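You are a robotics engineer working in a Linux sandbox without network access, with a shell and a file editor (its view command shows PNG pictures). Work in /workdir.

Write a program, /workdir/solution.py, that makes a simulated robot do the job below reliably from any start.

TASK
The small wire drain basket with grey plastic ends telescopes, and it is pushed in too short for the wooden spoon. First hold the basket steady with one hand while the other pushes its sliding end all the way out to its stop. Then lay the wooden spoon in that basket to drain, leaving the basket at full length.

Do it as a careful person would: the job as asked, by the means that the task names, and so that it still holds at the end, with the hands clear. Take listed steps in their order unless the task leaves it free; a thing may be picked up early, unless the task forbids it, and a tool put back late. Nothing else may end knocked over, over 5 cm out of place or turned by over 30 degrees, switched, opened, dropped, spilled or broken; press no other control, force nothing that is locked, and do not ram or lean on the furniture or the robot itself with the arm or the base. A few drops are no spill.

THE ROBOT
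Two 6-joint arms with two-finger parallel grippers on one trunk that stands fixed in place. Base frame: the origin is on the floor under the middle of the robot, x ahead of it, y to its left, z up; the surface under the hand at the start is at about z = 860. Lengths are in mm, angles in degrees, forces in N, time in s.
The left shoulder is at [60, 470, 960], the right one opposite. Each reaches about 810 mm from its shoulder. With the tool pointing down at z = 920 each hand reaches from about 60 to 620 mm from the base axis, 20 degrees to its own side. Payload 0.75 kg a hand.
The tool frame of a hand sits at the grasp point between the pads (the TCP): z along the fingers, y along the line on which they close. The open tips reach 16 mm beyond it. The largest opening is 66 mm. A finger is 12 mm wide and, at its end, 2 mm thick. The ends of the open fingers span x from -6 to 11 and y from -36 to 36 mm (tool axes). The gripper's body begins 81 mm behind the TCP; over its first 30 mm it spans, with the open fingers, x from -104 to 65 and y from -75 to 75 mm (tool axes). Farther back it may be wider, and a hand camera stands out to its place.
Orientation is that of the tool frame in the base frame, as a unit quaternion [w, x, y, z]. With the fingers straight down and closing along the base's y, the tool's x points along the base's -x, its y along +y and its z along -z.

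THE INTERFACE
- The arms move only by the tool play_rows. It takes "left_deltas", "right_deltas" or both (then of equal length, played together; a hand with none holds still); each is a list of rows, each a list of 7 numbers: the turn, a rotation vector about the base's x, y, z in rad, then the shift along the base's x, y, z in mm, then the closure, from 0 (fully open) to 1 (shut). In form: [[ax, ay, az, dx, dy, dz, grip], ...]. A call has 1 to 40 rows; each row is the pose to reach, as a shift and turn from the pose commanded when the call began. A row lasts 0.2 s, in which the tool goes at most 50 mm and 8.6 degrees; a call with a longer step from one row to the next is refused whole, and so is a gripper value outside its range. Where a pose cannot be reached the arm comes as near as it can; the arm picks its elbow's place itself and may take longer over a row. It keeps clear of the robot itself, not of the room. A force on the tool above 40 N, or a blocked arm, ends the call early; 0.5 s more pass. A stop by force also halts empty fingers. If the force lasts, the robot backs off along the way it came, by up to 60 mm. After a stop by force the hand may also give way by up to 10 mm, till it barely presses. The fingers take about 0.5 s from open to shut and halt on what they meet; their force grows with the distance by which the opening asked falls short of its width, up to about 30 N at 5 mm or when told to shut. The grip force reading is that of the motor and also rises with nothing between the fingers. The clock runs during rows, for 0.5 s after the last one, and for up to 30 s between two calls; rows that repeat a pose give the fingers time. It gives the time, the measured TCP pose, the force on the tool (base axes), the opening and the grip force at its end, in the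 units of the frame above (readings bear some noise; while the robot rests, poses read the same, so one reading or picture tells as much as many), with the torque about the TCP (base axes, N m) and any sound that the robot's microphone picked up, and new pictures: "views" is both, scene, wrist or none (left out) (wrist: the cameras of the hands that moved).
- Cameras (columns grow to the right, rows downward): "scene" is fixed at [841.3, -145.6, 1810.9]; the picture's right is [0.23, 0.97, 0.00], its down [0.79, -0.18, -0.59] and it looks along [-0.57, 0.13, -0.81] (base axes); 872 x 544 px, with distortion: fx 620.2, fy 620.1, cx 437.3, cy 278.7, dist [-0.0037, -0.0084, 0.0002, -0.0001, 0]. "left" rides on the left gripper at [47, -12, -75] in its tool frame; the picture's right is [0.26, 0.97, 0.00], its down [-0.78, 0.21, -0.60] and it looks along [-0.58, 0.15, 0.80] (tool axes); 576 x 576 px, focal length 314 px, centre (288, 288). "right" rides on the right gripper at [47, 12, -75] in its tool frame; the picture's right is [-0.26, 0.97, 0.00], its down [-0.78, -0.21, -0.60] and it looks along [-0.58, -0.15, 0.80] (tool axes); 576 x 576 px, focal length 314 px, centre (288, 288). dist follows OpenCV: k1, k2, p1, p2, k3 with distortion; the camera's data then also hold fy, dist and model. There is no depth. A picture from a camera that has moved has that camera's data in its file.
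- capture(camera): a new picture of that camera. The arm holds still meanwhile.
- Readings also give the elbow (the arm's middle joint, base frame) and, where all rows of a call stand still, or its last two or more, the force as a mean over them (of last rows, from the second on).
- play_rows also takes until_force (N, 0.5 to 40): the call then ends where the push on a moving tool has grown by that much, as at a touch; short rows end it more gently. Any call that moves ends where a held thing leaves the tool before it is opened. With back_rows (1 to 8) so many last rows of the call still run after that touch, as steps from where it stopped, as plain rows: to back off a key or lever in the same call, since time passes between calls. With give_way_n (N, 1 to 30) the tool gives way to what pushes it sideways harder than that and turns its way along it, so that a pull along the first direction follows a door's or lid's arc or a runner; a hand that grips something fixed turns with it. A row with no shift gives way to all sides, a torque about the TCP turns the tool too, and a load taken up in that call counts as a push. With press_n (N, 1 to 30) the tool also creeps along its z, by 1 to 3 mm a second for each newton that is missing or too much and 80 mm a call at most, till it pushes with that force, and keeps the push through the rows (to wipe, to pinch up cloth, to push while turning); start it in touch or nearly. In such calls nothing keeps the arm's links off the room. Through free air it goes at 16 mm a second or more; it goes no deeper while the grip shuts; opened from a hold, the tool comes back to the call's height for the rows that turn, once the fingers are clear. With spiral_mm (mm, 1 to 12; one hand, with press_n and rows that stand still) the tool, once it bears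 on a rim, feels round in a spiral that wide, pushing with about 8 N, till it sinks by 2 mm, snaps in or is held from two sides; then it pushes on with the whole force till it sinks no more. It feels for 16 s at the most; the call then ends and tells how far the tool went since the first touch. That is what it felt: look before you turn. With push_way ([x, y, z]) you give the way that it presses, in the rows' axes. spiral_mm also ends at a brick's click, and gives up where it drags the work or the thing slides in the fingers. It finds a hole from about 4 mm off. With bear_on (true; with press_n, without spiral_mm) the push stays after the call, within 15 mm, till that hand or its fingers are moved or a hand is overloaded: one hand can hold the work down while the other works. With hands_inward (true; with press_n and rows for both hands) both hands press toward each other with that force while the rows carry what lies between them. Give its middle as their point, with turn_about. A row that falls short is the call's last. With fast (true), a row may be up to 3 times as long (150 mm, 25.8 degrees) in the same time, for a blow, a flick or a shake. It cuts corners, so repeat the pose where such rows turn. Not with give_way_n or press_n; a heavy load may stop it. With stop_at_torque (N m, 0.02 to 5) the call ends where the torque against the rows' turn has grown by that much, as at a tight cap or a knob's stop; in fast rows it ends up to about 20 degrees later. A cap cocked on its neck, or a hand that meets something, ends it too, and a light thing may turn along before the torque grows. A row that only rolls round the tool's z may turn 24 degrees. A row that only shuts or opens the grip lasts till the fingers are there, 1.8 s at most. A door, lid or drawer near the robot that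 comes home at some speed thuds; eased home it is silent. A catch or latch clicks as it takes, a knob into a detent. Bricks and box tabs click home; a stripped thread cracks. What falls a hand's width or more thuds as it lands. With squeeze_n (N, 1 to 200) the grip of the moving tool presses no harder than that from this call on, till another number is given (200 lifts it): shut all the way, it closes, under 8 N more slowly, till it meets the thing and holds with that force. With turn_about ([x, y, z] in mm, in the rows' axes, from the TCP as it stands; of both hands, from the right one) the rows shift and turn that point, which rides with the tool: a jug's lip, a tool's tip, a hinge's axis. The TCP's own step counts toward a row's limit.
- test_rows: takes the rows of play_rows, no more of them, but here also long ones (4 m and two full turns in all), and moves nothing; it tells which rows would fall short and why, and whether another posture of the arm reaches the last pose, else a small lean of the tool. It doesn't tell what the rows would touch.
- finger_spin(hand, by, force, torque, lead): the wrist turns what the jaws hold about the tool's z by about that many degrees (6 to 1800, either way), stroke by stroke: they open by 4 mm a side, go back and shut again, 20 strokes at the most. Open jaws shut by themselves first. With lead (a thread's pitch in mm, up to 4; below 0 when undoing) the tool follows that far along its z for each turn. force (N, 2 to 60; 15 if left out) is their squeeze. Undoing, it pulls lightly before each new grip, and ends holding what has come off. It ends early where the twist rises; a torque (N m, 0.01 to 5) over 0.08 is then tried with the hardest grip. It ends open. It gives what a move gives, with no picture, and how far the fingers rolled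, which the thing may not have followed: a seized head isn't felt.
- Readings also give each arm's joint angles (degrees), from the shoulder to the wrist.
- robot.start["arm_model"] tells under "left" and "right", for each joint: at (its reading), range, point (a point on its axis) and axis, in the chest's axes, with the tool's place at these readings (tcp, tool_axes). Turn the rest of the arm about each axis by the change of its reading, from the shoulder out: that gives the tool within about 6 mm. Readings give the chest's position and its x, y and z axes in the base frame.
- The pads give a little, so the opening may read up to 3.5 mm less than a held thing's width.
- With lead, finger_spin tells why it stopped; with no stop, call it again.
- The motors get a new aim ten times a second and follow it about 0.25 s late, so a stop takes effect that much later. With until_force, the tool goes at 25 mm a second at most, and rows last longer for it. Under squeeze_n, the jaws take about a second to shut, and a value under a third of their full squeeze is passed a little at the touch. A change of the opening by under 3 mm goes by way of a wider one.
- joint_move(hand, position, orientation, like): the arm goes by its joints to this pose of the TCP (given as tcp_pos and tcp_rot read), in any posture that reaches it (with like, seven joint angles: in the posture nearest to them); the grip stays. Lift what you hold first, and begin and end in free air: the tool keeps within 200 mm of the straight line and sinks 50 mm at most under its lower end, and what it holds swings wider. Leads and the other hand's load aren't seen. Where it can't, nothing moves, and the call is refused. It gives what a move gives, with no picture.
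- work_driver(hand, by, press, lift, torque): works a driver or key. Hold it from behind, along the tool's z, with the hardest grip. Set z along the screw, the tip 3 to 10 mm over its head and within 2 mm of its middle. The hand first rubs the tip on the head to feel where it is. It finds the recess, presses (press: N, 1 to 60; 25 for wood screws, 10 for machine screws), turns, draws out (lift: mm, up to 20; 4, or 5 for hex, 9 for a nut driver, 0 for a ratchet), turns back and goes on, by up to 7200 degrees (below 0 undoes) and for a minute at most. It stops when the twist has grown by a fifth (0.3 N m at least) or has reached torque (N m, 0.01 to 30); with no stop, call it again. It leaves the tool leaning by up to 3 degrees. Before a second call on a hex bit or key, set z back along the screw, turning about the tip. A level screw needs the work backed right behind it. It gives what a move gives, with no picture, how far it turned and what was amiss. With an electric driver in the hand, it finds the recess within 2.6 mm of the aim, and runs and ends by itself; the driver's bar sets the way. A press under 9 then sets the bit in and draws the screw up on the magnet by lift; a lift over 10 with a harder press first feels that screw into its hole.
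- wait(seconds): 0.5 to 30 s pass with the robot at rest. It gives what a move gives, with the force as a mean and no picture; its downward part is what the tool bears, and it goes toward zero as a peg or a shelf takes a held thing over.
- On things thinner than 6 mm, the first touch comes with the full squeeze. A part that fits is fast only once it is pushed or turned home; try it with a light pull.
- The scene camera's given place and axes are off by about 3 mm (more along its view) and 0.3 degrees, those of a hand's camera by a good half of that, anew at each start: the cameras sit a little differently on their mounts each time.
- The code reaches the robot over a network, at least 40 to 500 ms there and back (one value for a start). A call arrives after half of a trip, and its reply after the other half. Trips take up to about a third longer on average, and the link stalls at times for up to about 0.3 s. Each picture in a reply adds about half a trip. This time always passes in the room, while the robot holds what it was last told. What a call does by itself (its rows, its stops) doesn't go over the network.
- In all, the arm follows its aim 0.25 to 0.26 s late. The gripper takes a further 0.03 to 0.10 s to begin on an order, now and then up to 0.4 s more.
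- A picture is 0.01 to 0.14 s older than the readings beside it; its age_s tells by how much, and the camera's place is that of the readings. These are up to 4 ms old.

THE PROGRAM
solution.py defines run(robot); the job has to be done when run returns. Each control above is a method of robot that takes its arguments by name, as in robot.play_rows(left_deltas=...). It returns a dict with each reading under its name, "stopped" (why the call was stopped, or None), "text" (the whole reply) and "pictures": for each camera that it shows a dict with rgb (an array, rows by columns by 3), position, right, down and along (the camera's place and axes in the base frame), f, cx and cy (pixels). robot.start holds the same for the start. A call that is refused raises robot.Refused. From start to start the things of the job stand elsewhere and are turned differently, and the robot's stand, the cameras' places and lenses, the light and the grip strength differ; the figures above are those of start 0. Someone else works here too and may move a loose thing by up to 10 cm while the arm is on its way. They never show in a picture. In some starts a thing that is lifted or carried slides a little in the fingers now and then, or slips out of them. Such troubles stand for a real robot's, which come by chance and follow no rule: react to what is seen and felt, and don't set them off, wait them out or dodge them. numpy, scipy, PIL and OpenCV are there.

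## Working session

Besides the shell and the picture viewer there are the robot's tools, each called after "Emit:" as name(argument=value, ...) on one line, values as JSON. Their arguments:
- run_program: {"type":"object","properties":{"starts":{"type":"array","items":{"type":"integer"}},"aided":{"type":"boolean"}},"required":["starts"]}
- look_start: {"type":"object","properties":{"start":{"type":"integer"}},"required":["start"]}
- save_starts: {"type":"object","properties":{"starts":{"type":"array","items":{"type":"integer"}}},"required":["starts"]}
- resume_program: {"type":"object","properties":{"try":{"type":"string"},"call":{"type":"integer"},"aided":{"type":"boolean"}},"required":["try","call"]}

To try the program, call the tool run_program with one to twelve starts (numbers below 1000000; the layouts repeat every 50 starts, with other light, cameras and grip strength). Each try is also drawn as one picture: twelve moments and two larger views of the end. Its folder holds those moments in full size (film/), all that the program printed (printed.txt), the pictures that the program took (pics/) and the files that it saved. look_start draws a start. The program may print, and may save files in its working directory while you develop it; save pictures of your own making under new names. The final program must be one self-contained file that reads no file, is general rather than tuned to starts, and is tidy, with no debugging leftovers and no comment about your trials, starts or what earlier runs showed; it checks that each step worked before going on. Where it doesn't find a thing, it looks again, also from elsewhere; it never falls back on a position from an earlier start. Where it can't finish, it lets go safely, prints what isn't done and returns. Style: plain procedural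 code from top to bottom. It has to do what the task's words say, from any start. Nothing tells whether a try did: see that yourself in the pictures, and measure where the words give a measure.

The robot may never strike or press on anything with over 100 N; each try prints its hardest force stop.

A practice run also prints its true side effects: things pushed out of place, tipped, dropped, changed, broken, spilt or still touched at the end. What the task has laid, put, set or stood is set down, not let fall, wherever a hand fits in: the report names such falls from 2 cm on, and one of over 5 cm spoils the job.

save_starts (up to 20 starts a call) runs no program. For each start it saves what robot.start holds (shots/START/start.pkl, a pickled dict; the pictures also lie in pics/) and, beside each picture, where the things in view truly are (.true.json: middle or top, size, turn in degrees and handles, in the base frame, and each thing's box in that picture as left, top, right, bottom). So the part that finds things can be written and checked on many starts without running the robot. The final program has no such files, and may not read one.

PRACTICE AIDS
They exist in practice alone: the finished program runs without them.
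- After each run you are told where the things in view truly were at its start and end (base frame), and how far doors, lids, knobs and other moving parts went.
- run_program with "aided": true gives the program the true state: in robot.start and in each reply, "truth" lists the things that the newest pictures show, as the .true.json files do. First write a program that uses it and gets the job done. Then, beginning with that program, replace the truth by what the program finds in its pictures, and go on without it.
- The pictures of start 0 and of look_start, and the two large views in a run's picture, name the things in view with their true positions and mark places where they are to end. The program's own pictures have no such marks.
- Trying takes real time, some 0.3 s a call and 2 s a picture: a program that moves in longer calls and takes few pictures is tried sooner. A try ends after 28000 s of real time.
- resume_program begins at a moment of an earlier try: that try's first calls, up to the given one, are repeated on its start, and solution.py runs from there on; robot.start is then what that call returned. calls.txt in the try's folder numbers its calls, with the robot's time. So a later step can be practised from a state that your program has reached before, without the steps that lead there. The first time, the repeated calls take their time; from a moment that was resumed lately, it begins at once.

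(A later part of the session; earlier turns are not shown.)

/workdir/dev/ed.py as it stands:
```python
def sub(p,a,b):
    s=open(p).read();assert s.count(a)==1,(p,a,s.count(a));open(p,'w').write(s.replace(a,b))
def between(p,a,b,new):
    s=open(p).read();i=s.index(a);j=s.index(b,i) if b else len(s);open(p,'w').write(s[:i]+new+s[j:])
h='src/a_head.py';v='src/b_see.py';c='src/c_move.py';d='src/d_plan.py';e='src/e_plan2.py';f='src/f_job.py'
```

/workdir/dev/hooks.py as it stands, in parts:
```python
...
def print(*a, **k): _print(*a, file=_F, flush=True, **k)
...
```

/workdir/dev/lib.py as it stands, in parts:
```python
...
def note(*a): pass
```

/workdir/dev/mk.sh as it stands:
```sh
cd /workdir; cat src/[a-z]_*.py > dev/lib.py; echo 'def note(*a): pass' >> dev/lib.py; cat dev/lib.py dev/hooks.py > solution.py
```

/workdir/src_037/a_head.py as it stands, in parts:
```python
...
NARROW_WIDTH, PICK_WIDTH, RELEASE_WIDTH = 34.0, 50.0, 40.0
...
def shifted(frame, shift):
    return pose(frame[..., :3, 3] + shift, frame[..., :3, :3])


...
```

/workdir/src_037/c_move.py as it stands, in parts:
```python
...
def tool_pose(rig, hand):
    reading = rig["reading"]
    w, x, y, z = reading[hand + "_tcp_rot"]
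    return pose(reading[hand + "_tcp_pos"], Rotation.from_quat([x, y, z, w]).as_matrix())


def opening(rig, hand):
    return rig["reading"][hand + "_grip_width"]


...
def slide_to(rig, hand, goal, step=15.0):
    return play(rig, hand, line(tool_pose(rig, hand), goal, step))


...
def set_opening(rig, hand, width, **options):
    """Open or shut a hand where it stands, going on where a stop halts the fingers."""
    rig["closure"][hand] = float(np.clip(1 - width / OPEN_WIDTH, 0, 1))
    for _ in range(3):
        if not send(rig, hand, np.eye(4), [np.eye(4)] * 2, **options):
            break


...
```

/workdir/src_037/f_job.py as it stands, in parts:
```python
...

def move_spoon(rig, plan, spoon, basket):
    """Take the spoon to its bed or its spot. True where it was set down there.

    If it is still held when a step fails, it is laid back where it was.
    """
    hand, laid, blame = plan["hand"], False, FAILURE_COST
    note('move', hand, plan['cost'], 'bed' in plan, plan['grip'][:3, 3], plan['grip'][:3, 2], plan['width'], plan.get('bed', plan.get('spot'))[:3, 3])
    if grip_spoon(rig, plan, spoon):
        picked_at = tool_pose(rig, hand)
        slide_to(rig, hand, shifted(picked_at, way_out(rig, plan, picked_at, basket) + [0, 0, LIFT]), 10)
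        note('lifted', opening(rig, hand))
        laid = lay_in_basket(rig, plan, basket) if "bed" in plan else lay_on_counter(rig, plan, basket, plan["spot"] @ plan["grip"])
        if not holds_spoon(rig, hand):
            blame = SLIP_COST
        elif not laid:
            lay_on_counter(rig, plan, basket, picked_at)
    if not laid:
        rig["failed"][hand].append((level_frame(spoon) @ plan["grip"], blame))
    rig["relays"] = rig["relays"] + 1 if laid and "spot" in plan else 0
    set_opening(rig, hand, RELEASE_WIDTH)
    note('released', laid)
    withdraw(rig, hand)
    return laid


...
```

View /workdir/runs/037_start331/film.png

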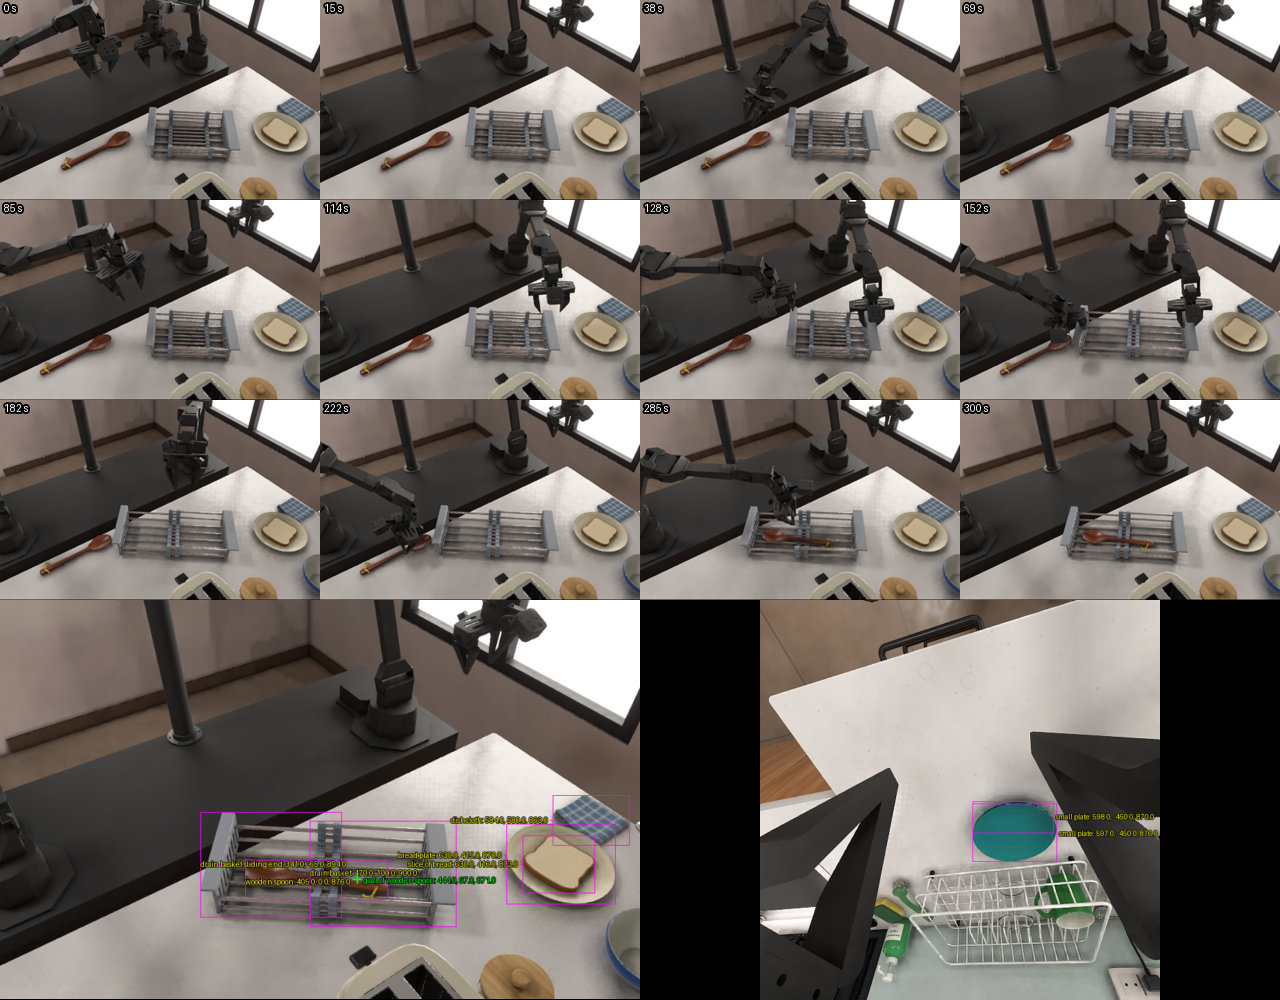

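```bash
cd /workdir && cat > dev/x_rel.py <<'EOF'
import re,glob
import numpy as np
rows=[]
for d in sorted(glob.glob('runs/0[123]*')):
    try: L=open(d+'/debug.txt').read().split('\n')
    except: continue
    B=None;bed=False
    for i,l in enumerate(L):
        if l.startswith('move'): bed=' True ' in l
        if l.startswith('released True') and bed:
            w=[re.search(r'w=([\d.]+)',x) for x in L[i-3:i]];w=[m.group(1) for m in w if m]
            def last(j):
                for x in L[j::-1]:
                    m=re.search(r'\| B(-?\d+),(-?\d+),(-?\d+),(-?\d+) S(-?\d+),(-?\d+),(-?\d+),(-?\d+)',x)
                    if m: return np.array(list(map(float,m.groups())))
            j=next((k for k in range(i,len(L)) if L[k].startswith('find_basket')),len(L)-1)
            a,b,c=last(i-1),last(i),last(j)
            if a is None: continue
            rows.append((d[5:],w[-1],np.hypot(*(b-a)[:2]).round(),np.hypot(*(c-b)[:2]).round(),any('thud' in x for x in L[i:j])))
print(len(rows))
for r in rows:
    if float(r[1])<38 or r[2]>3 or r[3]>3: print(r)
EOF
python3 dev/x_rel.py
```

```text
124
('014_start19', '39.7', np.float64(4.0), np.float64(0.0), False)
('014_start2', '40.4', np.float64(0.0), np.float64(5.0), False)
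('015_start24', '39.9', np.float64(4.0), np.float64(0.0), False)
('015_start26', '39.8', np.float64(8.0), np.float64(2.0), False)
('015_start4', '39.9', np.float64(5.0), np.float64(0.0), False)
('015_start5', '40.1', np.float64(4.0), np.float64(2.0), False)
('016_start1', '40.4', np.float64(4.0), np.float64(0.0), False)
('016_start12', '40.4', np.float64(6.0), np.float64(0.0), False)
('016_start13', '40.1', np.float64(5.0), np.float64(0.0), False)
('016_start18', '39.9', np.float64(6.0), np.float64(0.0), False)
('016_start21', '39.8', np.float64(6.0), np.float64(0.0), False)
('016_start6', '39.4', np.float64(9.0), np.float64(0.0), False)
('017_start25', '40.3', np.float64(10.0), np.float64(0.0), False)
('020_start0', '40.1', np.float64(8.0), np.float64(0.0), False)
('020_start21', '40.1', np.float64(5.0), np.float64(0.0), False)
('020_start34', '40.1', np.float64(11.0), np.float64(0.0), False)
('022_start112', '39.5', np.float64(7.0), np.float64(1.0), False)
('022_start132', '39.9', np.float64(5.0), np.float64(0.0), False)
('022_start39', '40.3', np.float64(6.0), np.float64(0.0), False)
('022_start88', '40.4', np.float64(1.0), np.float64(7.0), False)
('023_start169', '39.9', np.float64(4.0), np.float64(0.0), False)
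('023_start81', '39.8', np.float64(4.0), np.float64(1.0), False)
('027_start208', '40.0', np.float64(7.0), np.float64(0.0), False)
('027_start222', '39.8', np.float64(6.0), np.float64(0.0), False)
('028_start259', '39.2', np.float64(5.0), np.float64(0.0), False)
('028_start266', '39.2', np.float64(8.0), np.float64(0.0), False)
('028_start278', '39.5', np.float64(5.0), np.float64(0.0), False)
('029_start319', '39.5', np.float64(4.0), np.float64(0.0), False)
('029_start338', '40.5', np.float64(2.0), np.float64(6.0), False)
('037_start300', '39.7', np.float64(8.0), np.float64(0.0), False)
('037_start303', '39.6', np.float64(7.0), np.float64(0.0), False)
('037_start307', '39.8', np.float64(7.0), np.float64(0.0), False)
('037_start323', '39.3', np.float64(6.0), np.float64(0.0), False)
('037_start331', '23.5', np.float64(1.0), np.float64(39.0), True)
```

```bash
cd /workdir && cat > /tmp/e3.py <<'EOF'
import sys; sys.path.insert(0,'dev')
from ed import *
sub(f,'def move_spoon(rig, plan, spoon, basket):','''def let_go(rig, hand):
    """Open a shut hand a little, raise it and only then open it wide, so that its tips don't spread against the rods."""
    narrow = opening(rig, hand) + 6
    for _ in range(3):
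        set_opening(rig, hand, narrow)
        slide_to(rig, hand, shifted(tool_pose(rig, hand), [0, 0, 7]), 4)
        set_opening(rig, hand, max(narrow, RELEASE_WIDTH))
        if opening(rig, hand) > RELEASE_WIDTH - 3:
            break


def move_spoon(rig, plan, spoon, basket):''')
sub(f,'''    set_opening(rig, hand, RELEASE_WIDTH)
    note('released', laid)''','''    if rig["closure"][hand] == 1:
        let_go(rig, hand)
    note('released', laid)''')
EOF
python3 /tmp/e3.py; sh dev/mk.sh
```

```text
(no output)
```

Emit:
run_program(starts=[331,304,306,309,310,311,313,314,316,318,325,334], aided=true)

```text
start 331: the program ran to its end; ended at 340 s after 143 calls; force stops 0; side effects: none; picture: runs/038_start331/film.png
truly, at the start (base frame, mm): drain basket middle [487.0, 139.0, 900.0], turned -127.0 degrees; drain basket sliding end middle [428.0, 59.0, 894.0], slid to -0.0 (shut 0.0, open 110.0); wooden spoon middle [311.0, -204.0, 869.0], turned -91.0 degrees; drain basket top [462.0, 105.0, 871.0], turned -127.0 degrees
truly, at the end (base frame, mm): drain basket middle [482.0, 138.0, 900.0], turned -128.0 degrees; drain basket sliding end middle [354.0, -27.0, 894.0], slid to 110.0 (shut 0.0, open 110.0); wooden spoon middle [419.0, 62.0, 877.0], turned -129.0 degrees; drain basket top [456.0, 105.0, 871.0], turned -128.0 degrees; small plate middle [597.0, -450.0, 876.0], turned -160.0 degrees; small plate middle [598.0, -450.0, 870.0], turned 180.0 degrees; dishcloth middle [584.0, 580.0, 863.0]; slice of bread middle [630.0, 416.0, 873.0]; bread plate middle [630.0, 415.0, 870.0], turned 180.0 degrees
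truly, parts that move: drain basket sliding end slides from 0 (shut) to 110 (open) mm: -0 at the start, -0 to 110 on the way, 110 at the end; tea drawer slides from 0 (shut) to 420 (open) mm: 0 at the start, 0 to 0 on the way, 0 at the end; toaster browning dial turns from 0 (shut) to 250 (open) degrees: 100 at the start, 100 to 100 on the way, 100 at the end; toaster cancel button slides from 0 (shut) to 2 (open) mm: -0 at the start, -0 to -0 on the way, -0 at the end; cutlery drawer slides from 0 (shut) to 420 (open) mm: 0 at the start, 0 to 0 on the way, 0 at the end; toaster lever slides from 0 (shut) to 76 (open) mm: -0 at the start, -0 to -0 on the way, -0 at the end

start 304: the program ran to its end; ended at 225 s after 95 calls; force stops 0; side effects: none; picture: runs/038_start304/film.png
truly, at the start (base frame, mm): drain basket middle [465.0, 145.0, 900.0], turned -79.0 degrees; drain basket sliding end middle [484.0, 47.0, 894.0], slid to -0.0 (shut 0.0, open 110.0); wooden spoon middle [276.0, -114.0, 869.0], turned -90.0 degrees; drain basket top [473.0, 103.0, 871.0], turned -79.0 degrees; toaster browning dial middle [602.0, -60.0, 898.0], turned to 100.0 degrees (shut 0.0, open 250.0); toaster cancel button middle [605.0, 0.0, 898.0], slid to -0.0 (shut 0.0, open 2.0)
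truly, at the end (base frame, mm): drain basket middle [463.0, 140.0, 900.0], turned -80.0 degrees; drain basket sliding end middle [500.0, -65.0, 894.0], slid to 110.0 (shut 0.0, open 110.0); wooden spoon middle [473.0, 54.0, 877.0], turned -70.0 degrees; drain basket top [471.0, 99.0, 871.0], turned -80.0 degrees; small plate middle [547.0, -400.0, 876.0], turned -160.0 degrees; small plate middle [548.0, -400.0, 870.0], turned 180.0 degrees; bread plate middle [580.0, 465.0, 870.0], turned 180.0 degrees
truly, parts that move: drain basket sliding end slides from 0 (shut) to 110 (open) mm: -0 at the start, -0.3 to 110 on the way, 110 at the end; toaster browning dial turns from 0 (shut) to 250 (open) degrees: 100 at the start, 100 to 100.4 on the way, 100.4 at the end; toaster cancel button slides from 0 (shut) to 2 (open) mm: -0 at the start, -0 to -0 on the way, -0 at the end; toaster lever slides from 0 (shut) to 76 (open) mm: -0 at the start, -0 to -0 on the way, -0 at the end; tea drawer slides from 0 (shut) to 420 (open) mm: 0 at the start, 0 to 0 on the way, 0 at the end

start 306: the program ran to its end; ended at 265 s after 103 calls; force stops 0; side effects: none; picture: runs/038_start306/film.png
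truly, at the start (base frame, mm): drain basket middle [488.0, 10.0, 900.0], turned 87.0 degrees; drain basket sliding end middle [493.0, 109.0, 894.0], slid to -0.0 (shut 0.0, open 110.0); wooden spoon middle [276.0, -64.0, 869.0], turned -90.0 degrees; drain basket top [490.0, 52.0, 871.0], turned 87.0 degrees; toaster browning dial middle [602.0, -10.0, 898.0], turned to 100.0 degrees (shut 0.0, open 250.0); rice jar lid middle [735.0, 175.0, 1002.0], turned 180.0 degrees
truly, at the end (base frame, mm): drain basket middle [484.0, 16.0, 900.0], turned 87.0 degrees; drain basket sliding end middle [495.0, 225.0, 894.0], slid to 110.0 (shut 0.0, open 110.0); wooden spoon middle [469.0, 129.0, 877.0], turned -103.0 degrees; drain basket top [486.0, 58.0, 871.0], turned 87.0 degrees; small plate middle [547.0, -350.0, 876.0], turned -160.0 degrees; slice of bread middle [580.0, 516.0, 873.0]; small plate middle [548.0, -350.0, 870.0], turned 180.0 degrees; bread plate middle [580.0, 515.0, 870.0], turned 180.0 degrees; dishcloth middle [535.0, 680.0, 863.0]
truly, parts that move: drain basket sliding end slides from 0 (shut) to 110 (open) mm: -0 at the start, -0.1 to 110 on the way, 110 at the end; toaster browning dial turns from 0 (shut) to 250 (open) degrees: 100 at the start, 100 to 100 on the way, 100 at the end; toaster lever slides from 0 (shut) to 76 (open) mm: -0 at the start, -0 to -0 on the way, -0 at the end; toaster cancel button slides from 0 (shut) to 2 (open) mm: -0 at the start, -0 to -0 on the way, -0 at the end; tea drawer slides from 0 (shut) to 420 (open) mm: 0 at the start, 0 to 0 on the way, 0 at the end

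start 309: the program ran to its end; ended at 352 s after 135 calls; force stops 0; side effects: none; picture: runs/038_start309/film.png
truly, at the start (base frame, mm): drain basket middle [464.0, -35.0, 900.0], turned 106.0 degrees; drain basket sliding end middle [435.0, 60.0, 894.0], slid to -0.0 (shut 0.0, open 110.0); wooden spoon middle [246.0, -144.0, 869.0], turned -105.0 degrees; drain basket top [452.0, 6.0, 871.0], turned 106.0 degrees; toaster cancel button middle [605.0, -100.0, 898.0], slid to -0.0 (shut 0.0, open 2.0); toaster browning dial middle [602.0, -160.0, 898.0], turned to 100.0 degrees (shut 0.0, open 250.0); slice of bread middle [580.0, 366.0, 873.0]; bread plate middle [580.0, 365.0, 870.0], turned 180.0 degrees
truly, at the end (base frame, mm): drain basket middle [442.0, -46.0, 900.0], turned 93.0 degrees; drain basket sliding end middle [432.0, 163.0, 894.0], slid to 110.0 (shut 0.0, open 110.0); wooden spoon middle [449.0, 49.0, 878.0], turned -83.0 degrees; drain basket top [440.0, -4.0, 871.0], turned 93.0 degrees; dishcloth middle [534.0, 531.0, 863.0]; slice of bread middle [580.0, 366.0, 873.0]; bread plate middle [580.0, 365.0, 870.0], turned 180.0 degrees
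truly, parts that move: drain basket sliding end slides from 0 (shut) to 110 (open) mm: -0 at the start, -0 to 110 on the way, 110 at the end; toaster cancel button slides from 0 (shut) to 2 (open) mm: -0 at the start, -0 to -0 on the way, -0 at the end; toaster browning dial turns from 0 (shut) to 250 (open) degrees: 100 at the start, 100 to 100 on the way, 100 at the end; toaster lever slides from 0 (shut) to 76 (open) mm: -0 at the start, -0 to -0 on the way, -0 at the end; tea drawer slides from 0 (shut) to 420 (open) mm: 0 at the start, 0 to 0 on the way, 0 at the end

start 310: the program ran to its end; ended at 358 s after 135 calls; force stops 0; side effects: none; picture: runs/038_start310/film.png
truly, at the start (base frame, mm): drain basket middle [441.0, 130.0, 900.0], turned -105.0 degrees; drain basket sliding end middle [415.0, 34.0, 894.0], slid to -0.0 (shut 0.0, open 110.0); wooden spoon middle [237.0, -135.0, 869.0], turned -97.0 degrees; drain basket top [430.0, 89.0, 871.0], turned -105.0 degrees; toaster browning dial middle [602.0, -110.0, 898.0], turned to 100.0 degrees (shut 0.0, open 250.0); toaster cancel button middle [605.0, -50.0, 898.0], slid to -0.0 (shut 0.0, open 2.0)
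truly, at the end (base frame, mm): drain basket middle [446.0, 123.0, 900.0], turned -105.0 degrees; drain basket sliding end middle [390.0, -78.0, 894.0], slid to 110.0 (shut 0.0, open 110.0); wooden spoon middle [413.0, 23.0, 879.0], turned -114.0 degrees; drain basket top [435.0, 83.0, 871.0], turned -105.0 degrees; small plate middle [547.0, -450.0, 876.0], turned -160.0 degrees; small plate middle [548.0, -450.0, 870.0], turned 180.0 degrees; slice of bread middle [580.0, 416.0, 873.0]; bread plate middle [580.0, 415.0, 870.0], turned 180.0 degrees
truly, parts that move: drain basket sliding end slides from 0 (shut) to 110 (open) mm: -0 at the start, -0.5 to 110 on the way, 110 at the end; toaster browning dial turns from 0 (shut) to 250 (open) degrees: 100 at the start, 100 to 100 on the way, 100 at the end; toaster cancel button slides from 0 (shut) to 2 (open) mm: -0 at the start, -0 to -0 on the way, -0 at the end; toaster lever slides from 0 (shut) to 76 (open) mm: -0 at the start, -0 to -0 on the way, -0 at the end; tea drawer slides from 0 (shut) to 420 (open) mm: 0 at the start, 0 to 0 on the way, 0 at the end

start 311: the program ran to its end; ended at 375 s after 158 calls; force stops 0; side effects: none; picture: runs/038_start311/film.png
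truly, at the start (base frame, mm): drain basket middle [526.0, 93.0, 900.0], turned 83.0 degrees; drain basket sliding end middle [539.0, 191.0, 894.0], slid to -0.0 (shut 0.0, open 110.0); wooden spoon middle [336.0, 8.0, 869.0], turned -86.0 degrees; drain basket top [532.0, 135.0, 871.0], turned 83.0 degrees; slice of bread middle [630.0, 516.0, 873.0]; bread plate middle [630.0, 515.0, 870.0], turned 180.0 degrees; small plate middle [597.0, -350.0, 876.0], turned -160.0 degrees; small plate middle [598.0, -350.0, 870.0], turned 180.0 degrees; dishcloth middle [584.0, 681.0, 863.0]
truly, at the end (base frame, mm): drain basket middle [503.0, 92.0, 900.0], turned 78.0 degrees; drain basket sliding end middle [545.0, 296.0, 894.0], slid to 110.0 (shut 0.0, open 110.0); wooden spoon middle [527.0, 188.0, 876.0], turned -96.0 degrees; drain basket top [511.0, 133.0, 871.0], turned 78.0 degrees; small plate middle [597.0, -350.0, 876.0], turned -160.0 degrees; small plate middle [598.0, -350.0, 870.0], turned 180.0 degrees; slice of bread middle [630.0, 516.0, 873.0]; bread plate middle [630.0, 515.0, 870.0], turned 180.0 degrees
truly, parts that move: drain basket sliding end slides from 0 (shut) to 110 (open) mm: -0 at the start, -0.6 to 110 on the way, 110 at the end; toaster cancel button slides from 0 (shut) to 2 (open) mm: -0 at the start, -0 to -0 on the way, -0 at the end; toaster lever slides from 0 (shut) to 76 (open) mm: -0 at the start, -0 to -0 on the way, -0 at the end; toaster browning dial turns from 0 (shut) to 250 (open) degrees: 100 at the start, 100 to 100 on the way, 100 at the end; tea drawer slides from 0 (shut) to 420 (open) mm: 0 at the start, 0 to 0 on the way, 0 at the end

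start 313: the program ran to its end; ended at 371 s after 145 calls; force stops 0; side effects: none; picture: runs/038_start313/film.png
truly, at the start (base frame, mm): drain basket middle [488.0, 25.0, 900.0], turned 88.0 degrees; drain basket sliding end middle [491.0, 124.0, 894.0], slid to -0.0 (shut 0.0, open 110.0); wooden spoon middle [289.0, -106.0, 869.0], turned -100.0 degrees; drain basket top [489.0, 67.0, 871.0], turned 88.0 degrees; small plate middle [547.0, -400.0, 876.0], turned -160.0 degrees; small plate middle [548.0, -400.0, 870.0], turned 180.0 degrees; toaster browning dial middle [602.0, -60.0, 898.0], turned to 100.0 degrees (shut 0.0, open 250.0)
truly, at the end (base frame, mm): drain basket middle [472.0, 13.0, 900.0], turned 82.0 degrees; drain basket sliding end middle [503.0, 220.0, 894.0], slid to 110.0 (shut 0.0, open 110.0); wooden spoon middle [471.0, 112.0, 877.0], turned -106.0 degrees; drain basket top [479.0, 55.0, 871.0], turned 82.0 degrees; small plate middle [547.0, -400.0, 876.0], turned -160.0 degrees; small plate middle [548.0, -400.0, 870.0], turned 180.0 degrees; slice of bread middle [580.0, 466.0, 873.0]; bread plate middle [580.0, 465.0, 870.0], turned 180.0 degrees; dishcloth middle [534.0, 631.0, 863.0]
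truly, parts that move: drain basket sliding end slides from 0 (shut) to 110 (open) mm: -0 at the start, -0.1 to 110 on the way, 110 at the end; toaster browning dial turns from 0 (shut) to 250 (open) degrees: 100 at the start, 100 to 100 on the way, 100 at the end; toaster lever slides from 0 (shut) to 76 (open) mm: -0 at the start, -0 to -0 on the way, -0 at the end; toaster cancel button slides from 0 (shut) to 2 (open) mm: -0 at the start, -0 to -0 on the way, -0 at the end; tea drawer slides from 0 (shut) to 420 (open) mm: 0 at the start, 0 to 0 on the way, 0 at the end

start 314: the program ran to its end; ended at 412 s after 161 calls; force stops 0; side effects: none; picture: runs/038_start314/film.png
truly, at the start (base frame, mm): drain basket middle [453.0, 80.0, 900.0], turned -104.0 degrees; drain basket sliding end middle [430.0, -16.0, 894.0], slid to -0.0 (shut 0.0, open 110.0); wooden spoon middle [276.0, -164.0, 869.0], turned -90.0 degrees; drain basket top [443.0, 39.0, 871.0], turned -104.0 degrees; toaster browning dial middle [601.0, -110.0, 898.0], turned to 100.0 degrees (shut 0.0, open 250.0); toaster cancel button middle [605.0, -50.0, 898.0], slid to -0.0 (shut 0.0, open 2.0); toaster lever middle [711.0, -80.0, 986.0], slid to -0.0 (shut 0.0, open 76.0); small plate middle [547.0, -450.0, 876.0], turned -160.0 degrees
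truly, at the end (base frame, mm): drain basket middle [451.0, 62.0, 900.0], turned -104.0 degrees; drain basket sliding end middle [400.0, -141.0, 894.0], slid to 110.0 (shut 0.0, open 110.0); wooden spoon middle [416.0, -36.0, 876.0], turned 85.0 degrees; drain basket top [440.0, 21.0, 871.0], turned -104.0 degrees; small plate middle [547.0, -450.0, 876.0], turned -160.0 degrees; small plate middle [548.0, -450.0, 870.0], turned 180.0 degrees; dishcloth middle [534.0, 580.0, 863.0]; slice of bread middle [580.0, 416.0, 873.0]; bread plate middle [580.0, 415.0, 870.0], turned 180.0 degrees
truly, parts that move: drain basket sliding end slides from 0 (shut) to 110 (open) mm: -0 at the start, -0.3 to 110 on the way, 110 at the end; toaster browning dial turns from 0 (shut) to 250 (open) degrees: 100 at the start, 100 to 100 on the way, 100 at the end; toaster cancel button slides from 0 (shut) to 2 (open) mm: -0 at the start, -0 to -0 on the way, -0 at the end; toaster lever slides from 0 (shut) to 76 (open) mm: -0 at the start, -0 to -0 on the way, -0 at the end; tea drawer slides from 0 (shut) to 420 (open) mm: 0 at the start, 0 to 0 on the way, 0 at the end; cutlery drawer slides from 0 (shut) to 420 (open) mm: 0 at the start, 0 to 0 on the way, 0 at the end

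start 316: the program ran to its end; ended at 390 s after 129 calls; force stops 0; side effects: none; picture: runs/038_start316/film.png
truly, at the start (base frame, mm): drain basket middle [455.0, -31.0, 900.0], turned 89.0 degrees; drain basket sliding end middle [458.0, 68.0, 894.0], slid to -0.0 (shut 0.0, open 110.0); wooden spoon middle [251.0, -103.0, 869.0], turned -108.0 degrees; drain basket top [456.0, 11.0, 871.0], turned 89.0 degrees; toaster browning dial middle [602.0, -60.0, 898.0], turned to 100.0 degrees (shut 0.0, open 250.0); toaster cancel button middle [605.0, 0.0, 898.0], slid to -0.0 (shut 0.0, open 2.0)
truly, at the end (base frame, mm): drain basket middle [451.0, -14.0, 900.0], turned 89.0 degrees; drain basket sliding end middle [455.0, 195.0, 894.0], slid to 110.0 (shut 0.0, open 110.0); wooden spoon middle [462.0, 81.0, 876.0], turned -83.0 degrees; drain basket top [452.0, 28.0, 871.0], turned 89.0 degrees; small plate middle [547.0, -400.0, 876.0], turned -160.0 degrees; small plate middle [548.0, -400.0, 870.0], turned 180.0 degrees
truly, parts that move: drain basket sliding end slides from 0 (shut) to 110 (open) mm: -0 at the start, -0 to 110 on the way, 110 at the end; toaster browning dial turns from 0 (shut) to 250 (open) degrees: 100 at the start, 100 to 100 on the way, 100 at the end; toaster cancel button slides from 0 (shut) to 2 (open) mm: -0 at the start, -0 to -0 on the way, -0 at the end; toaster lever slides from 0 (shut) to 76 (open) mm: -0 at the start, -0 to -0 on the way, -0 at the end; tea drawer slides from 0 (shut) to 420 (open) mm: 0 at the start, 0 to 0 on the way, 0 at the end

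start 318: the program ran to its end; ended at 276 s after 97 calls; force stops 0; side effects: none; picture: runs/038_start318/film.png
truly, at the start (base frame, mm): drain basket middle [467.0, 141.0, 900.0], turned -94.0 degrees; drain basket sliding end middle [459.0, 42.0, 894.0], slid to -0.0 (shut 0.0, open 110.0); wooden spoon middle [266.0, -118.0, 869.0], turned -84.0 degrees; drain basket top [464.0, 99.0, 871.0], turned -94.0 degrees; toaster browning dial middle [601.0, -110.0, 898.0], turned to 100.0 degrees (shut 0.0, open 250.0); toaster cancel button middle [605.0, -50.0, 898.0], slid to -0.0 (shut 0.0, open 2.0)
truly, at the end (base frame, mm): drain basket middle [464.0, 136.0, 900.0], turned -96.0 degrees; drain basket sliding end middle [444.0, -72.0, 894.0], slid to 110.0 (shut 0.0, open 110.0); wooden spoon middle [447.0, 48.0, 876.0], turned -88.0 degrees; drain basket top [460.0, 94.0, 871.0], turned -96.0 degrees; small plate middle [547.0, -450.0, 876.0], turned -160.0 degrees; small plate middle [548.0, -450.0, 870.0], turned 180.0 degrees; slice of bread middle [580.0, 416.0, 873.0]; bread plate middle [580.0, 415.0, 870.0], turned 180.0 degrees
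truly, parts that move: drain basket sliding end slides from 0 (shut) to 110 (open) mm: -0 at the start, -0.3 to 110 on the way, 110 at the end; toaster browning dial turns from 0 (shut) to 250 (open) degrees: 100 at the start, 100 to 100 on the way, 100 at the end; toaster cancel button slides from 0 (shut) to 2 (open) mm: -0 at the start, -0 to -0 on the way, -0 at the end; toaster lever slides from 0 (shut) to 76 (open) mm: -0 at the start, -0 to -0 on the way, -0 at the end; tea drawer slides from 0 (shut) to 420 (open) mm: 0 at the start, 0 to 0 on the way, 0 at the end

start 325: the program ran to its end; ended at 422 s after 187 calls; force stops 0; side effects: none; picture: runs/038_start325/film.png
truly, at the start (base frame, mm): drain basket middle [467.0, 17.0, 900.0], turned 91.0 degrees; drain basket sliding end middle [464.0, 116.0, 894.0], slid to -0.0 (shut 0.0, open 110.0); wooden spoon middle [268.0, -166.0, 869.0], turned -70.0 degrees; drain basket top [466.0, 59.0, 871.0], turned 91.0 degrees; toaster browning dial middle [602.0, -60.0, 898.0], turned to 100.0 degrees (shut 0.0, open 250.0); toaster cancel button middle [605.0, 0.0, 898.0], slid to -0.0 (shut 0.0, open 2.0); slice of bread middle [580.0, 466.0, 873.0]; bread plate middle [580.0, 465.0, 870.0], turned 180.0 degrees
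truly, at the end (base frame, mm): drain basket middle [465.0, 23.0, 900.0], turned 91.0 degrees; drain basket sliding end middle [459.0, 232.0, 894.0], slid to 110.0 (shut 0.0, open 110.0); wooden spoon middle [457.0, 119.0, 877.0], turned -89.0 degrees; drain basket top [464.0, 65.0, 871.0], turned 91.0 degrees; small plate middle [547.0, -400.0, 876.0], turned -160.0 degrees; small plate middle [548.0, -400.0, 870.0], turned 180.0 degrees; slice of bread middle [580.0, 466.0, 873.0]; bread plate middle [580.0, 465.0, 870.0], turned 180.0 degrees; dishcloth middle [534.0, 631.0, 863.0]
truly, parts that move: drain basket sliding end slides from 0 (shut) to 110 (open) mm: -0 at the start, -0.2 to 110 on the way, 110 at the end; toaster browning dial turns from 0 (shut) to 250 (open) degrees: 100 at the start, 100 to 100 on the way, 100 at the end; toaster cancel button slides from 0 (shut) to 2 (open) mm: -0 at the start, -0 to -0 on the way, -0 at the end; toaster lever slides from 0 (shut) to 76 (open) mm: -0 at the start, -0 to -0 on the way, -0 at the end

start 334: the program ran to its end; ended at 224 s after 94 calls; force stops 0; side effects: none; picture: runs/038_start334/film.png
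truly, at the start (base frame, mm): drain basket middle [449.0, 144.0, 900.0], turned -90.0 degrees; drain basket sliding end middle [449.0, 45.0, 894.0], slid to -0.0 (shut 0.0, open 110.0); wooden spoon middle [256.0, -134.0, 869.0], turned -77.0 degrees; drain basket top [449.0, 102.0, 871.0], turned -90.0 degrees; toaster cancel button middle [605.0, 0.0, 898.0], slid to -0.0 (shut 0.0, open 2.0); toaster browning dial middle [602.0, -60.0, 898.0], turned to 100.0 degrees (shut 0.0, open 250.0)
truly, at the end (base frame, mm): drain basket middle [447.0, 137.0, 900.0], turned -90.0 degrees; drain basket sliding end middle [447.0, -72.0, 894.0], slid to 110.0 (shut 0.0, open 110.0); wooden spoon middle [440.0, 41.0, 876.0], turned -81.0 degrees; drain basket top [447.0, 94.0, 871.0], turned -90.0 degrees; small plate middle [547.0, -400.0, 876.0], turned -160.0 degrees; small plate middle [548.0, -400.0, 870.0], turned 180.0 degrees; slice of bread middle [580.0, 466.0, 873.0]; bread plate middle [580.0, 465.0, 870.0], turned 180.0 degrees
truly, parts that move: drain basket sliding end slides from 0 (shut) to 110 (open) mm: -0 at the start, -0.3 to 110 on the way, 110 at the end; toaster cancel button slides from 0 (shut) to 2 (open) mm: -0 at the start, -0 to -0 on the way, -0 at the end; toaster browning dial turns from 0 (shut) to 250 (open) degrees: 100 at the start, 100 to 100 on the way, 100 at the end; toaster lever slides from 0 (shut) to 76 (open) mm: -0 at the start, -0 to -0 on the way, -0 at the end; tea drawer slides from 0 (shut) to 420 (open) mm: 0 at the start, 0 to 0 on the way, 0 at the end
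```

```bash
cd /workdir; cp -r src src_038; for r in 331 304 306 309 310 311 313 314 316 318 325 334; do echo == $r; grep -vE "^\s+\[[0-9]+\]|touch|  again|^locate h spoon|  push|^displaced|^held|  backed" runs/038_start$r/debug.txt | cut -c1-130 | grep -vE "^find_(spoon|basket) [^|]*$|^locate [^|]*$|^gripped|^lifted 1" | sed -E 's/^(locate h basket_shape|find_basket) \[[^]]*\]/\1/; s/^(move [a-z]+ [0-9.]+ [A-Za-z]+).*/\1/' | tr '\n' ';' | cut -c1-1300; echo; done
```

```text
== 331
find_basket 0.86  | B487,139,-127,-0 S311,-204,869,-91,0;move left 15.32 False;released True  | B487,139,-127,-0 S323,236,869,-101,0;room 29.52 ;room then 29.52 0.00 ;extend left 2.71 66.00 [0.0 0.0 0.0] ;locate h basket_shape 0.83  | B489,140,-127,0 S323,236,869,-101,0;find_basket 0.85  | B485,136,-128,110 S323,236,869,-101,0;move left 0.71 True;locate h basket_shape 0.84  | B485,136,-128,110 S425,58,983,-129,8;locate h basket_shape 0.78  | B485,136,-128,110 S417,63,930,-128,10;released True  | B482,138,-128,110 S419,62,877,-129,2;Done.;

== 304
find_basket 0.92  | B465,145,-79,-0 S276,-114,869,-90,0;room 8.70 ;room then 8.70 0.00 ;extend left 1.74 66.00 [0.0 0.0 0.0] ;find_basket 0.89  | B463,140,-80,110 S276,-114,869,-90,0;move left 1.34 True;locate h basket_shape 0.78  | B463,140,-80,110 S479,61,986,-72,1;locate h basket_shape 0.62  | B463,140,-80,110 S472,59,924,-72,4;released True  | B463,140,-80,110 S473,54,877,-70,1;Done.;

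== 306
find_basket 0.70  | B488,10,87,-0 S276,-64,869,-90,0;room 32.70 ;room then 32.70 0.00 ;extend right 0.37 0 [0.0 0.0 0.0] ;move left 0.47 True;locate h basket_shape 0.75  | B484,16,87,110 S474,133,986,-102,1;locate h basket_shape 0.57  | B484,16,87,110 S473,132,922,-99,4;released True  | B484,16,87,110 S469,129,877,-103,3;Done.;

== 309
find_basket 0.86  | B464,-35,106,-0 S246,-144,869,-105,0;room 32.70 ;room then 32.70 0.00 ;extend right 0.67 0 [0.0 0.0 0.0] ;locate h basket_shape 0.86  | B415,-53,96,0 S246,-144,869,-105,0;extend right 2.94 sh [23.7 5.8 -1.7] ;find_basket 0.81  | B443,-47,94,-0 S246,-144,869,-105,0;room 13.60 ;room then 13.60 0.47 ;extend right 0.49 0 [0.0 0.0 0.0] ;find_basket 0.77  | B442,-46,93,110 S246,-144,869,-105,0;move left 2.46 True;locate h basket_shape 0.91  | B442,-46,93,110 S447,58,991,-82,2;locate h basket_shape 0.84  | B442,-46,93,110 S448,50,927,-84,3;released True  | B442,-46,93,110 S449,49,878,-83,4;Done.;

== 310
find_basket 0.82  | B441,130,-105,-0 S237,-135,869,-97,0;room 14.77 ;room then 14.77 0.00 ;extend left 0.93 66.00 [0.0 0.0 0.0] ;locate h basket_shape 0.12  | B454,56,-110,-0 S237,-135,869,-97,0;extend left 4.09 sh [-13.8 62.3 5.5] ;find_basket 0.82  | B441,118,-105,-0 S237,-135,869,-97,0;room 18.49 ;room then 18.49 0.24 ;extend left 1.27 66.00 [0.0 0.0 0.0] ;locate h basket_shape 0.84  | B443,120,-105,-0 S237,-135,869,-97,0;move right 4.71 True;locate h basket_shape 0.76  | B446,123,-105,110 S402,22,981,-110,0;locate h basket_shape 0.58  | B446,123,-105,110 S412,18,920,-112,1;released True  | B446,123,-105,110 S413,23,879,-114,14;Done.;

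== 311
find_basket 0.89  | B526,93,83,-0 S336,8,869,-86,0;room 17.60 ;room then 17.60 0.00 ;extend right 1.81 0 [0.0 0.0 0.0] ;locate h basket_shape 0.00  | B476,27,77,0 S336,8,869,-86,0;extend right 4.12 sh [38.3 54.0 -0.4] ;find_basket 0.90  | B511,79,78,-0 S336,8,869,-86,0;room 33.60 ;room then 33.60 0.41 ;extend right 1.62 0 [0.0 0.0 0.0] ;locate h basket_shape 0.93  | B512,82,78,-1 S336,8,869,-86,0;find_basket 0.90  | B509,87,79,110 S336,8,869,-86,0;move left 1.57 True;      TEXT heard: thud / stopped in row 8 (left hand): the held thing left the tool; the commanded pose is now the measured one;released False  | B509,87,79,110 S349,26,869,-57,0;move left 0.97 True;locate h basket_shape 0.82  | B509,90,78,110 S519,189,982,-98,1;locate h basket_shape 0.68  | B509,90,78,110 S527,190,926,-96,3;released True  | B503,92,78,110 S527,188,876,-96,1;Done.;

== 313
find_basket 0.80  | B488,25,88,-0 S289,-106,869,-100,0;room 36.70 ;room then 36.70 0.00 ;extend right 0.37 0 [0.0 0.0 0.0] ;locate h basket_shape 0.08  | B438,-38,82,0 S289,-106,869,-100,0;extend right 3.54 sh [37.4 50.8 0.4] ;find_basket 0.77  | B475,10,82,-0 S289,-106,869,-100,0;room 38.66 ;room then 38.66 0.39 ;extend right 0.59 0 [0.0 0.0 0.0] ;find_basket 0.73  | B474,12,81,110 S289,-106,869,-100,0;move left 2.26 True;locate h basket_shape 0.79  | B474,12,81,110 S473,107,985,-100,5;locate h basket_shape 0.69  | B474,12,81,110 S473,113,925,-102,2;released True  | B472,13,82,110 S471,112,877,-106,3;Done.;

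== 314
find_basket 0.86  | B453,80,-104,-0 S276,-164,869,-90,0;move right 6.88 False;lifted 0.00  | B453,80,-104,-0 S261,-150,870,-89,0;released False  | B453,80,-104,-0 S261,-150,869,-89,0;room 15.32 ;room then 15.32 0.00 ;extend left 0.85 66.00 [0.0 0.0 0.0] ;locate h basket_shape 0.27  | B452,26,-105,-0 S261,-150,869,-89,0;extend left 3.25 sh [0.5 41.8 1.4] ;find_basket 0.86  | B453,67,-103,-0 S261,-150,869,-89,0;room 21.22 ;room then 21.22 0.26 ;extend left 1.03 66.00 [0.0 0.0 0.0] ;locate h basket_shape 0.87  | B453,65,-103,-0 S261,-150,869,-89,0;find_basket 0.84  | B451,62,-104,110 S261,-150,869,-89,0;move right 3.88 True;locate h basket_shape 0.85  | B451,62,-104,110 S420,-34,979,89,6;locate h basket_shape 0.79  | B451,62,-104,110 S414,-37,923,85,6;released True  | B451,62,-104,110 S416,-36,876,85,2;Done.;

== 316
find_basket 0.87  | B455,-31,89,-0 S251,-103,869,-108,0;room 47.52 ;room then 47.52 0.00 ;extend right 0.36 0 [0.0 0.0 0.0] ;locate h basket_shape 0.22  | B475,40,91,-0 S251,-103,869,-108,0;extend right 3.67 sh [-20.8 -59.6 -2.7] ;find_basket 0.87  | B453,-18,89,0 S251,-103,869,-108,0;room 45.34 ;room then 45.34 0.26 ;extend right 0.45 0 [0.0 0.0 0.0] ;find_basket 0.86  | B451,-14,89,110 S251,-103,869,-108,0;move left 1.60 True;locate h basket_shape 0.88  | B451,-14,89,110 S467,76,982,-83,3;locate h basket_shape 0.85  | B451,-14,89,110 S463,81,923,-83,2;released True  | B451,-14,89,110 S462,81,876,-83,2;Done.;

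== 318
find_basket 0.78  | B467,141,-94,-0 S266,-118,869,-84,0;room 60.70 ;room then 60.70 0.00 ;extend left 0.90 66.00 [0.0 0.0 0.0] ;locate h basket_shape 0.87  | B468,141,-95,-0 S266,-118,869,-84,0;move left 1.86 True;locate h basket_shape 0.71  | B464,136,-96,110 S450,51,983,-87,1;locate h basket_shape 0.62  | B464,136,-96,110 S453,50,922,-90,0;released True  | B464,136,-96,110 S447,48,876,-88,2;Done.;

== 325
find_basket 0.86  | B467,17,91,-0 S268,-166,869,-70,0;room 52.70 ;room then 52.70 0.00 ;extend right 0.31 0 [0.0 0.0 0.0] ;locate h basket_shape 0.88  | B467,18,92,-0 S268,-166,869,-70,0;move right 3.01 False;lifted 0.20  | B466,22,91,110 S287,-164,870,-66,1;released False  | B466,22,91,110 S287,-165,869,-66,0;move right 3.15 False;lifted 0.00  | B466,22,91,110 S291,-166,869,-66,0;released False ;move right 3.26 False;released True  | B466,22,91,110 S261,-67,869,-89,0;move left 0.44 True;locate h basket_shape 0.82  | B466,22,91,110 S467,111,968,-89,8;locate h basket_shape 0.71  | B466,22,91,110 S457,121,914,-88,6;released True  | B465,23,91,110 S457,119,877,-89,3;Done.;

== 334
find_basket 0.91  | B449,144,-90,-0 S256,-134,869,-77,0;room 60.70 ;room then 60.70 0.00 ;extend left 0.88 66.00 [0.0 0.0 0.0] ;find_basket 0.88  | B447,137,-90,110 S256,-134,869,-77,0;move left 1.85 True;locate h basket_shape 0.75  | B447,137,-90,110 S453,36,978,-81,2;locate h basket_shape 0.64  | B447,137,-90,110 S441,41,925,-85,4;released True  | B447,137,-90,110 S440,41,876,-81,2;Done.;
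```

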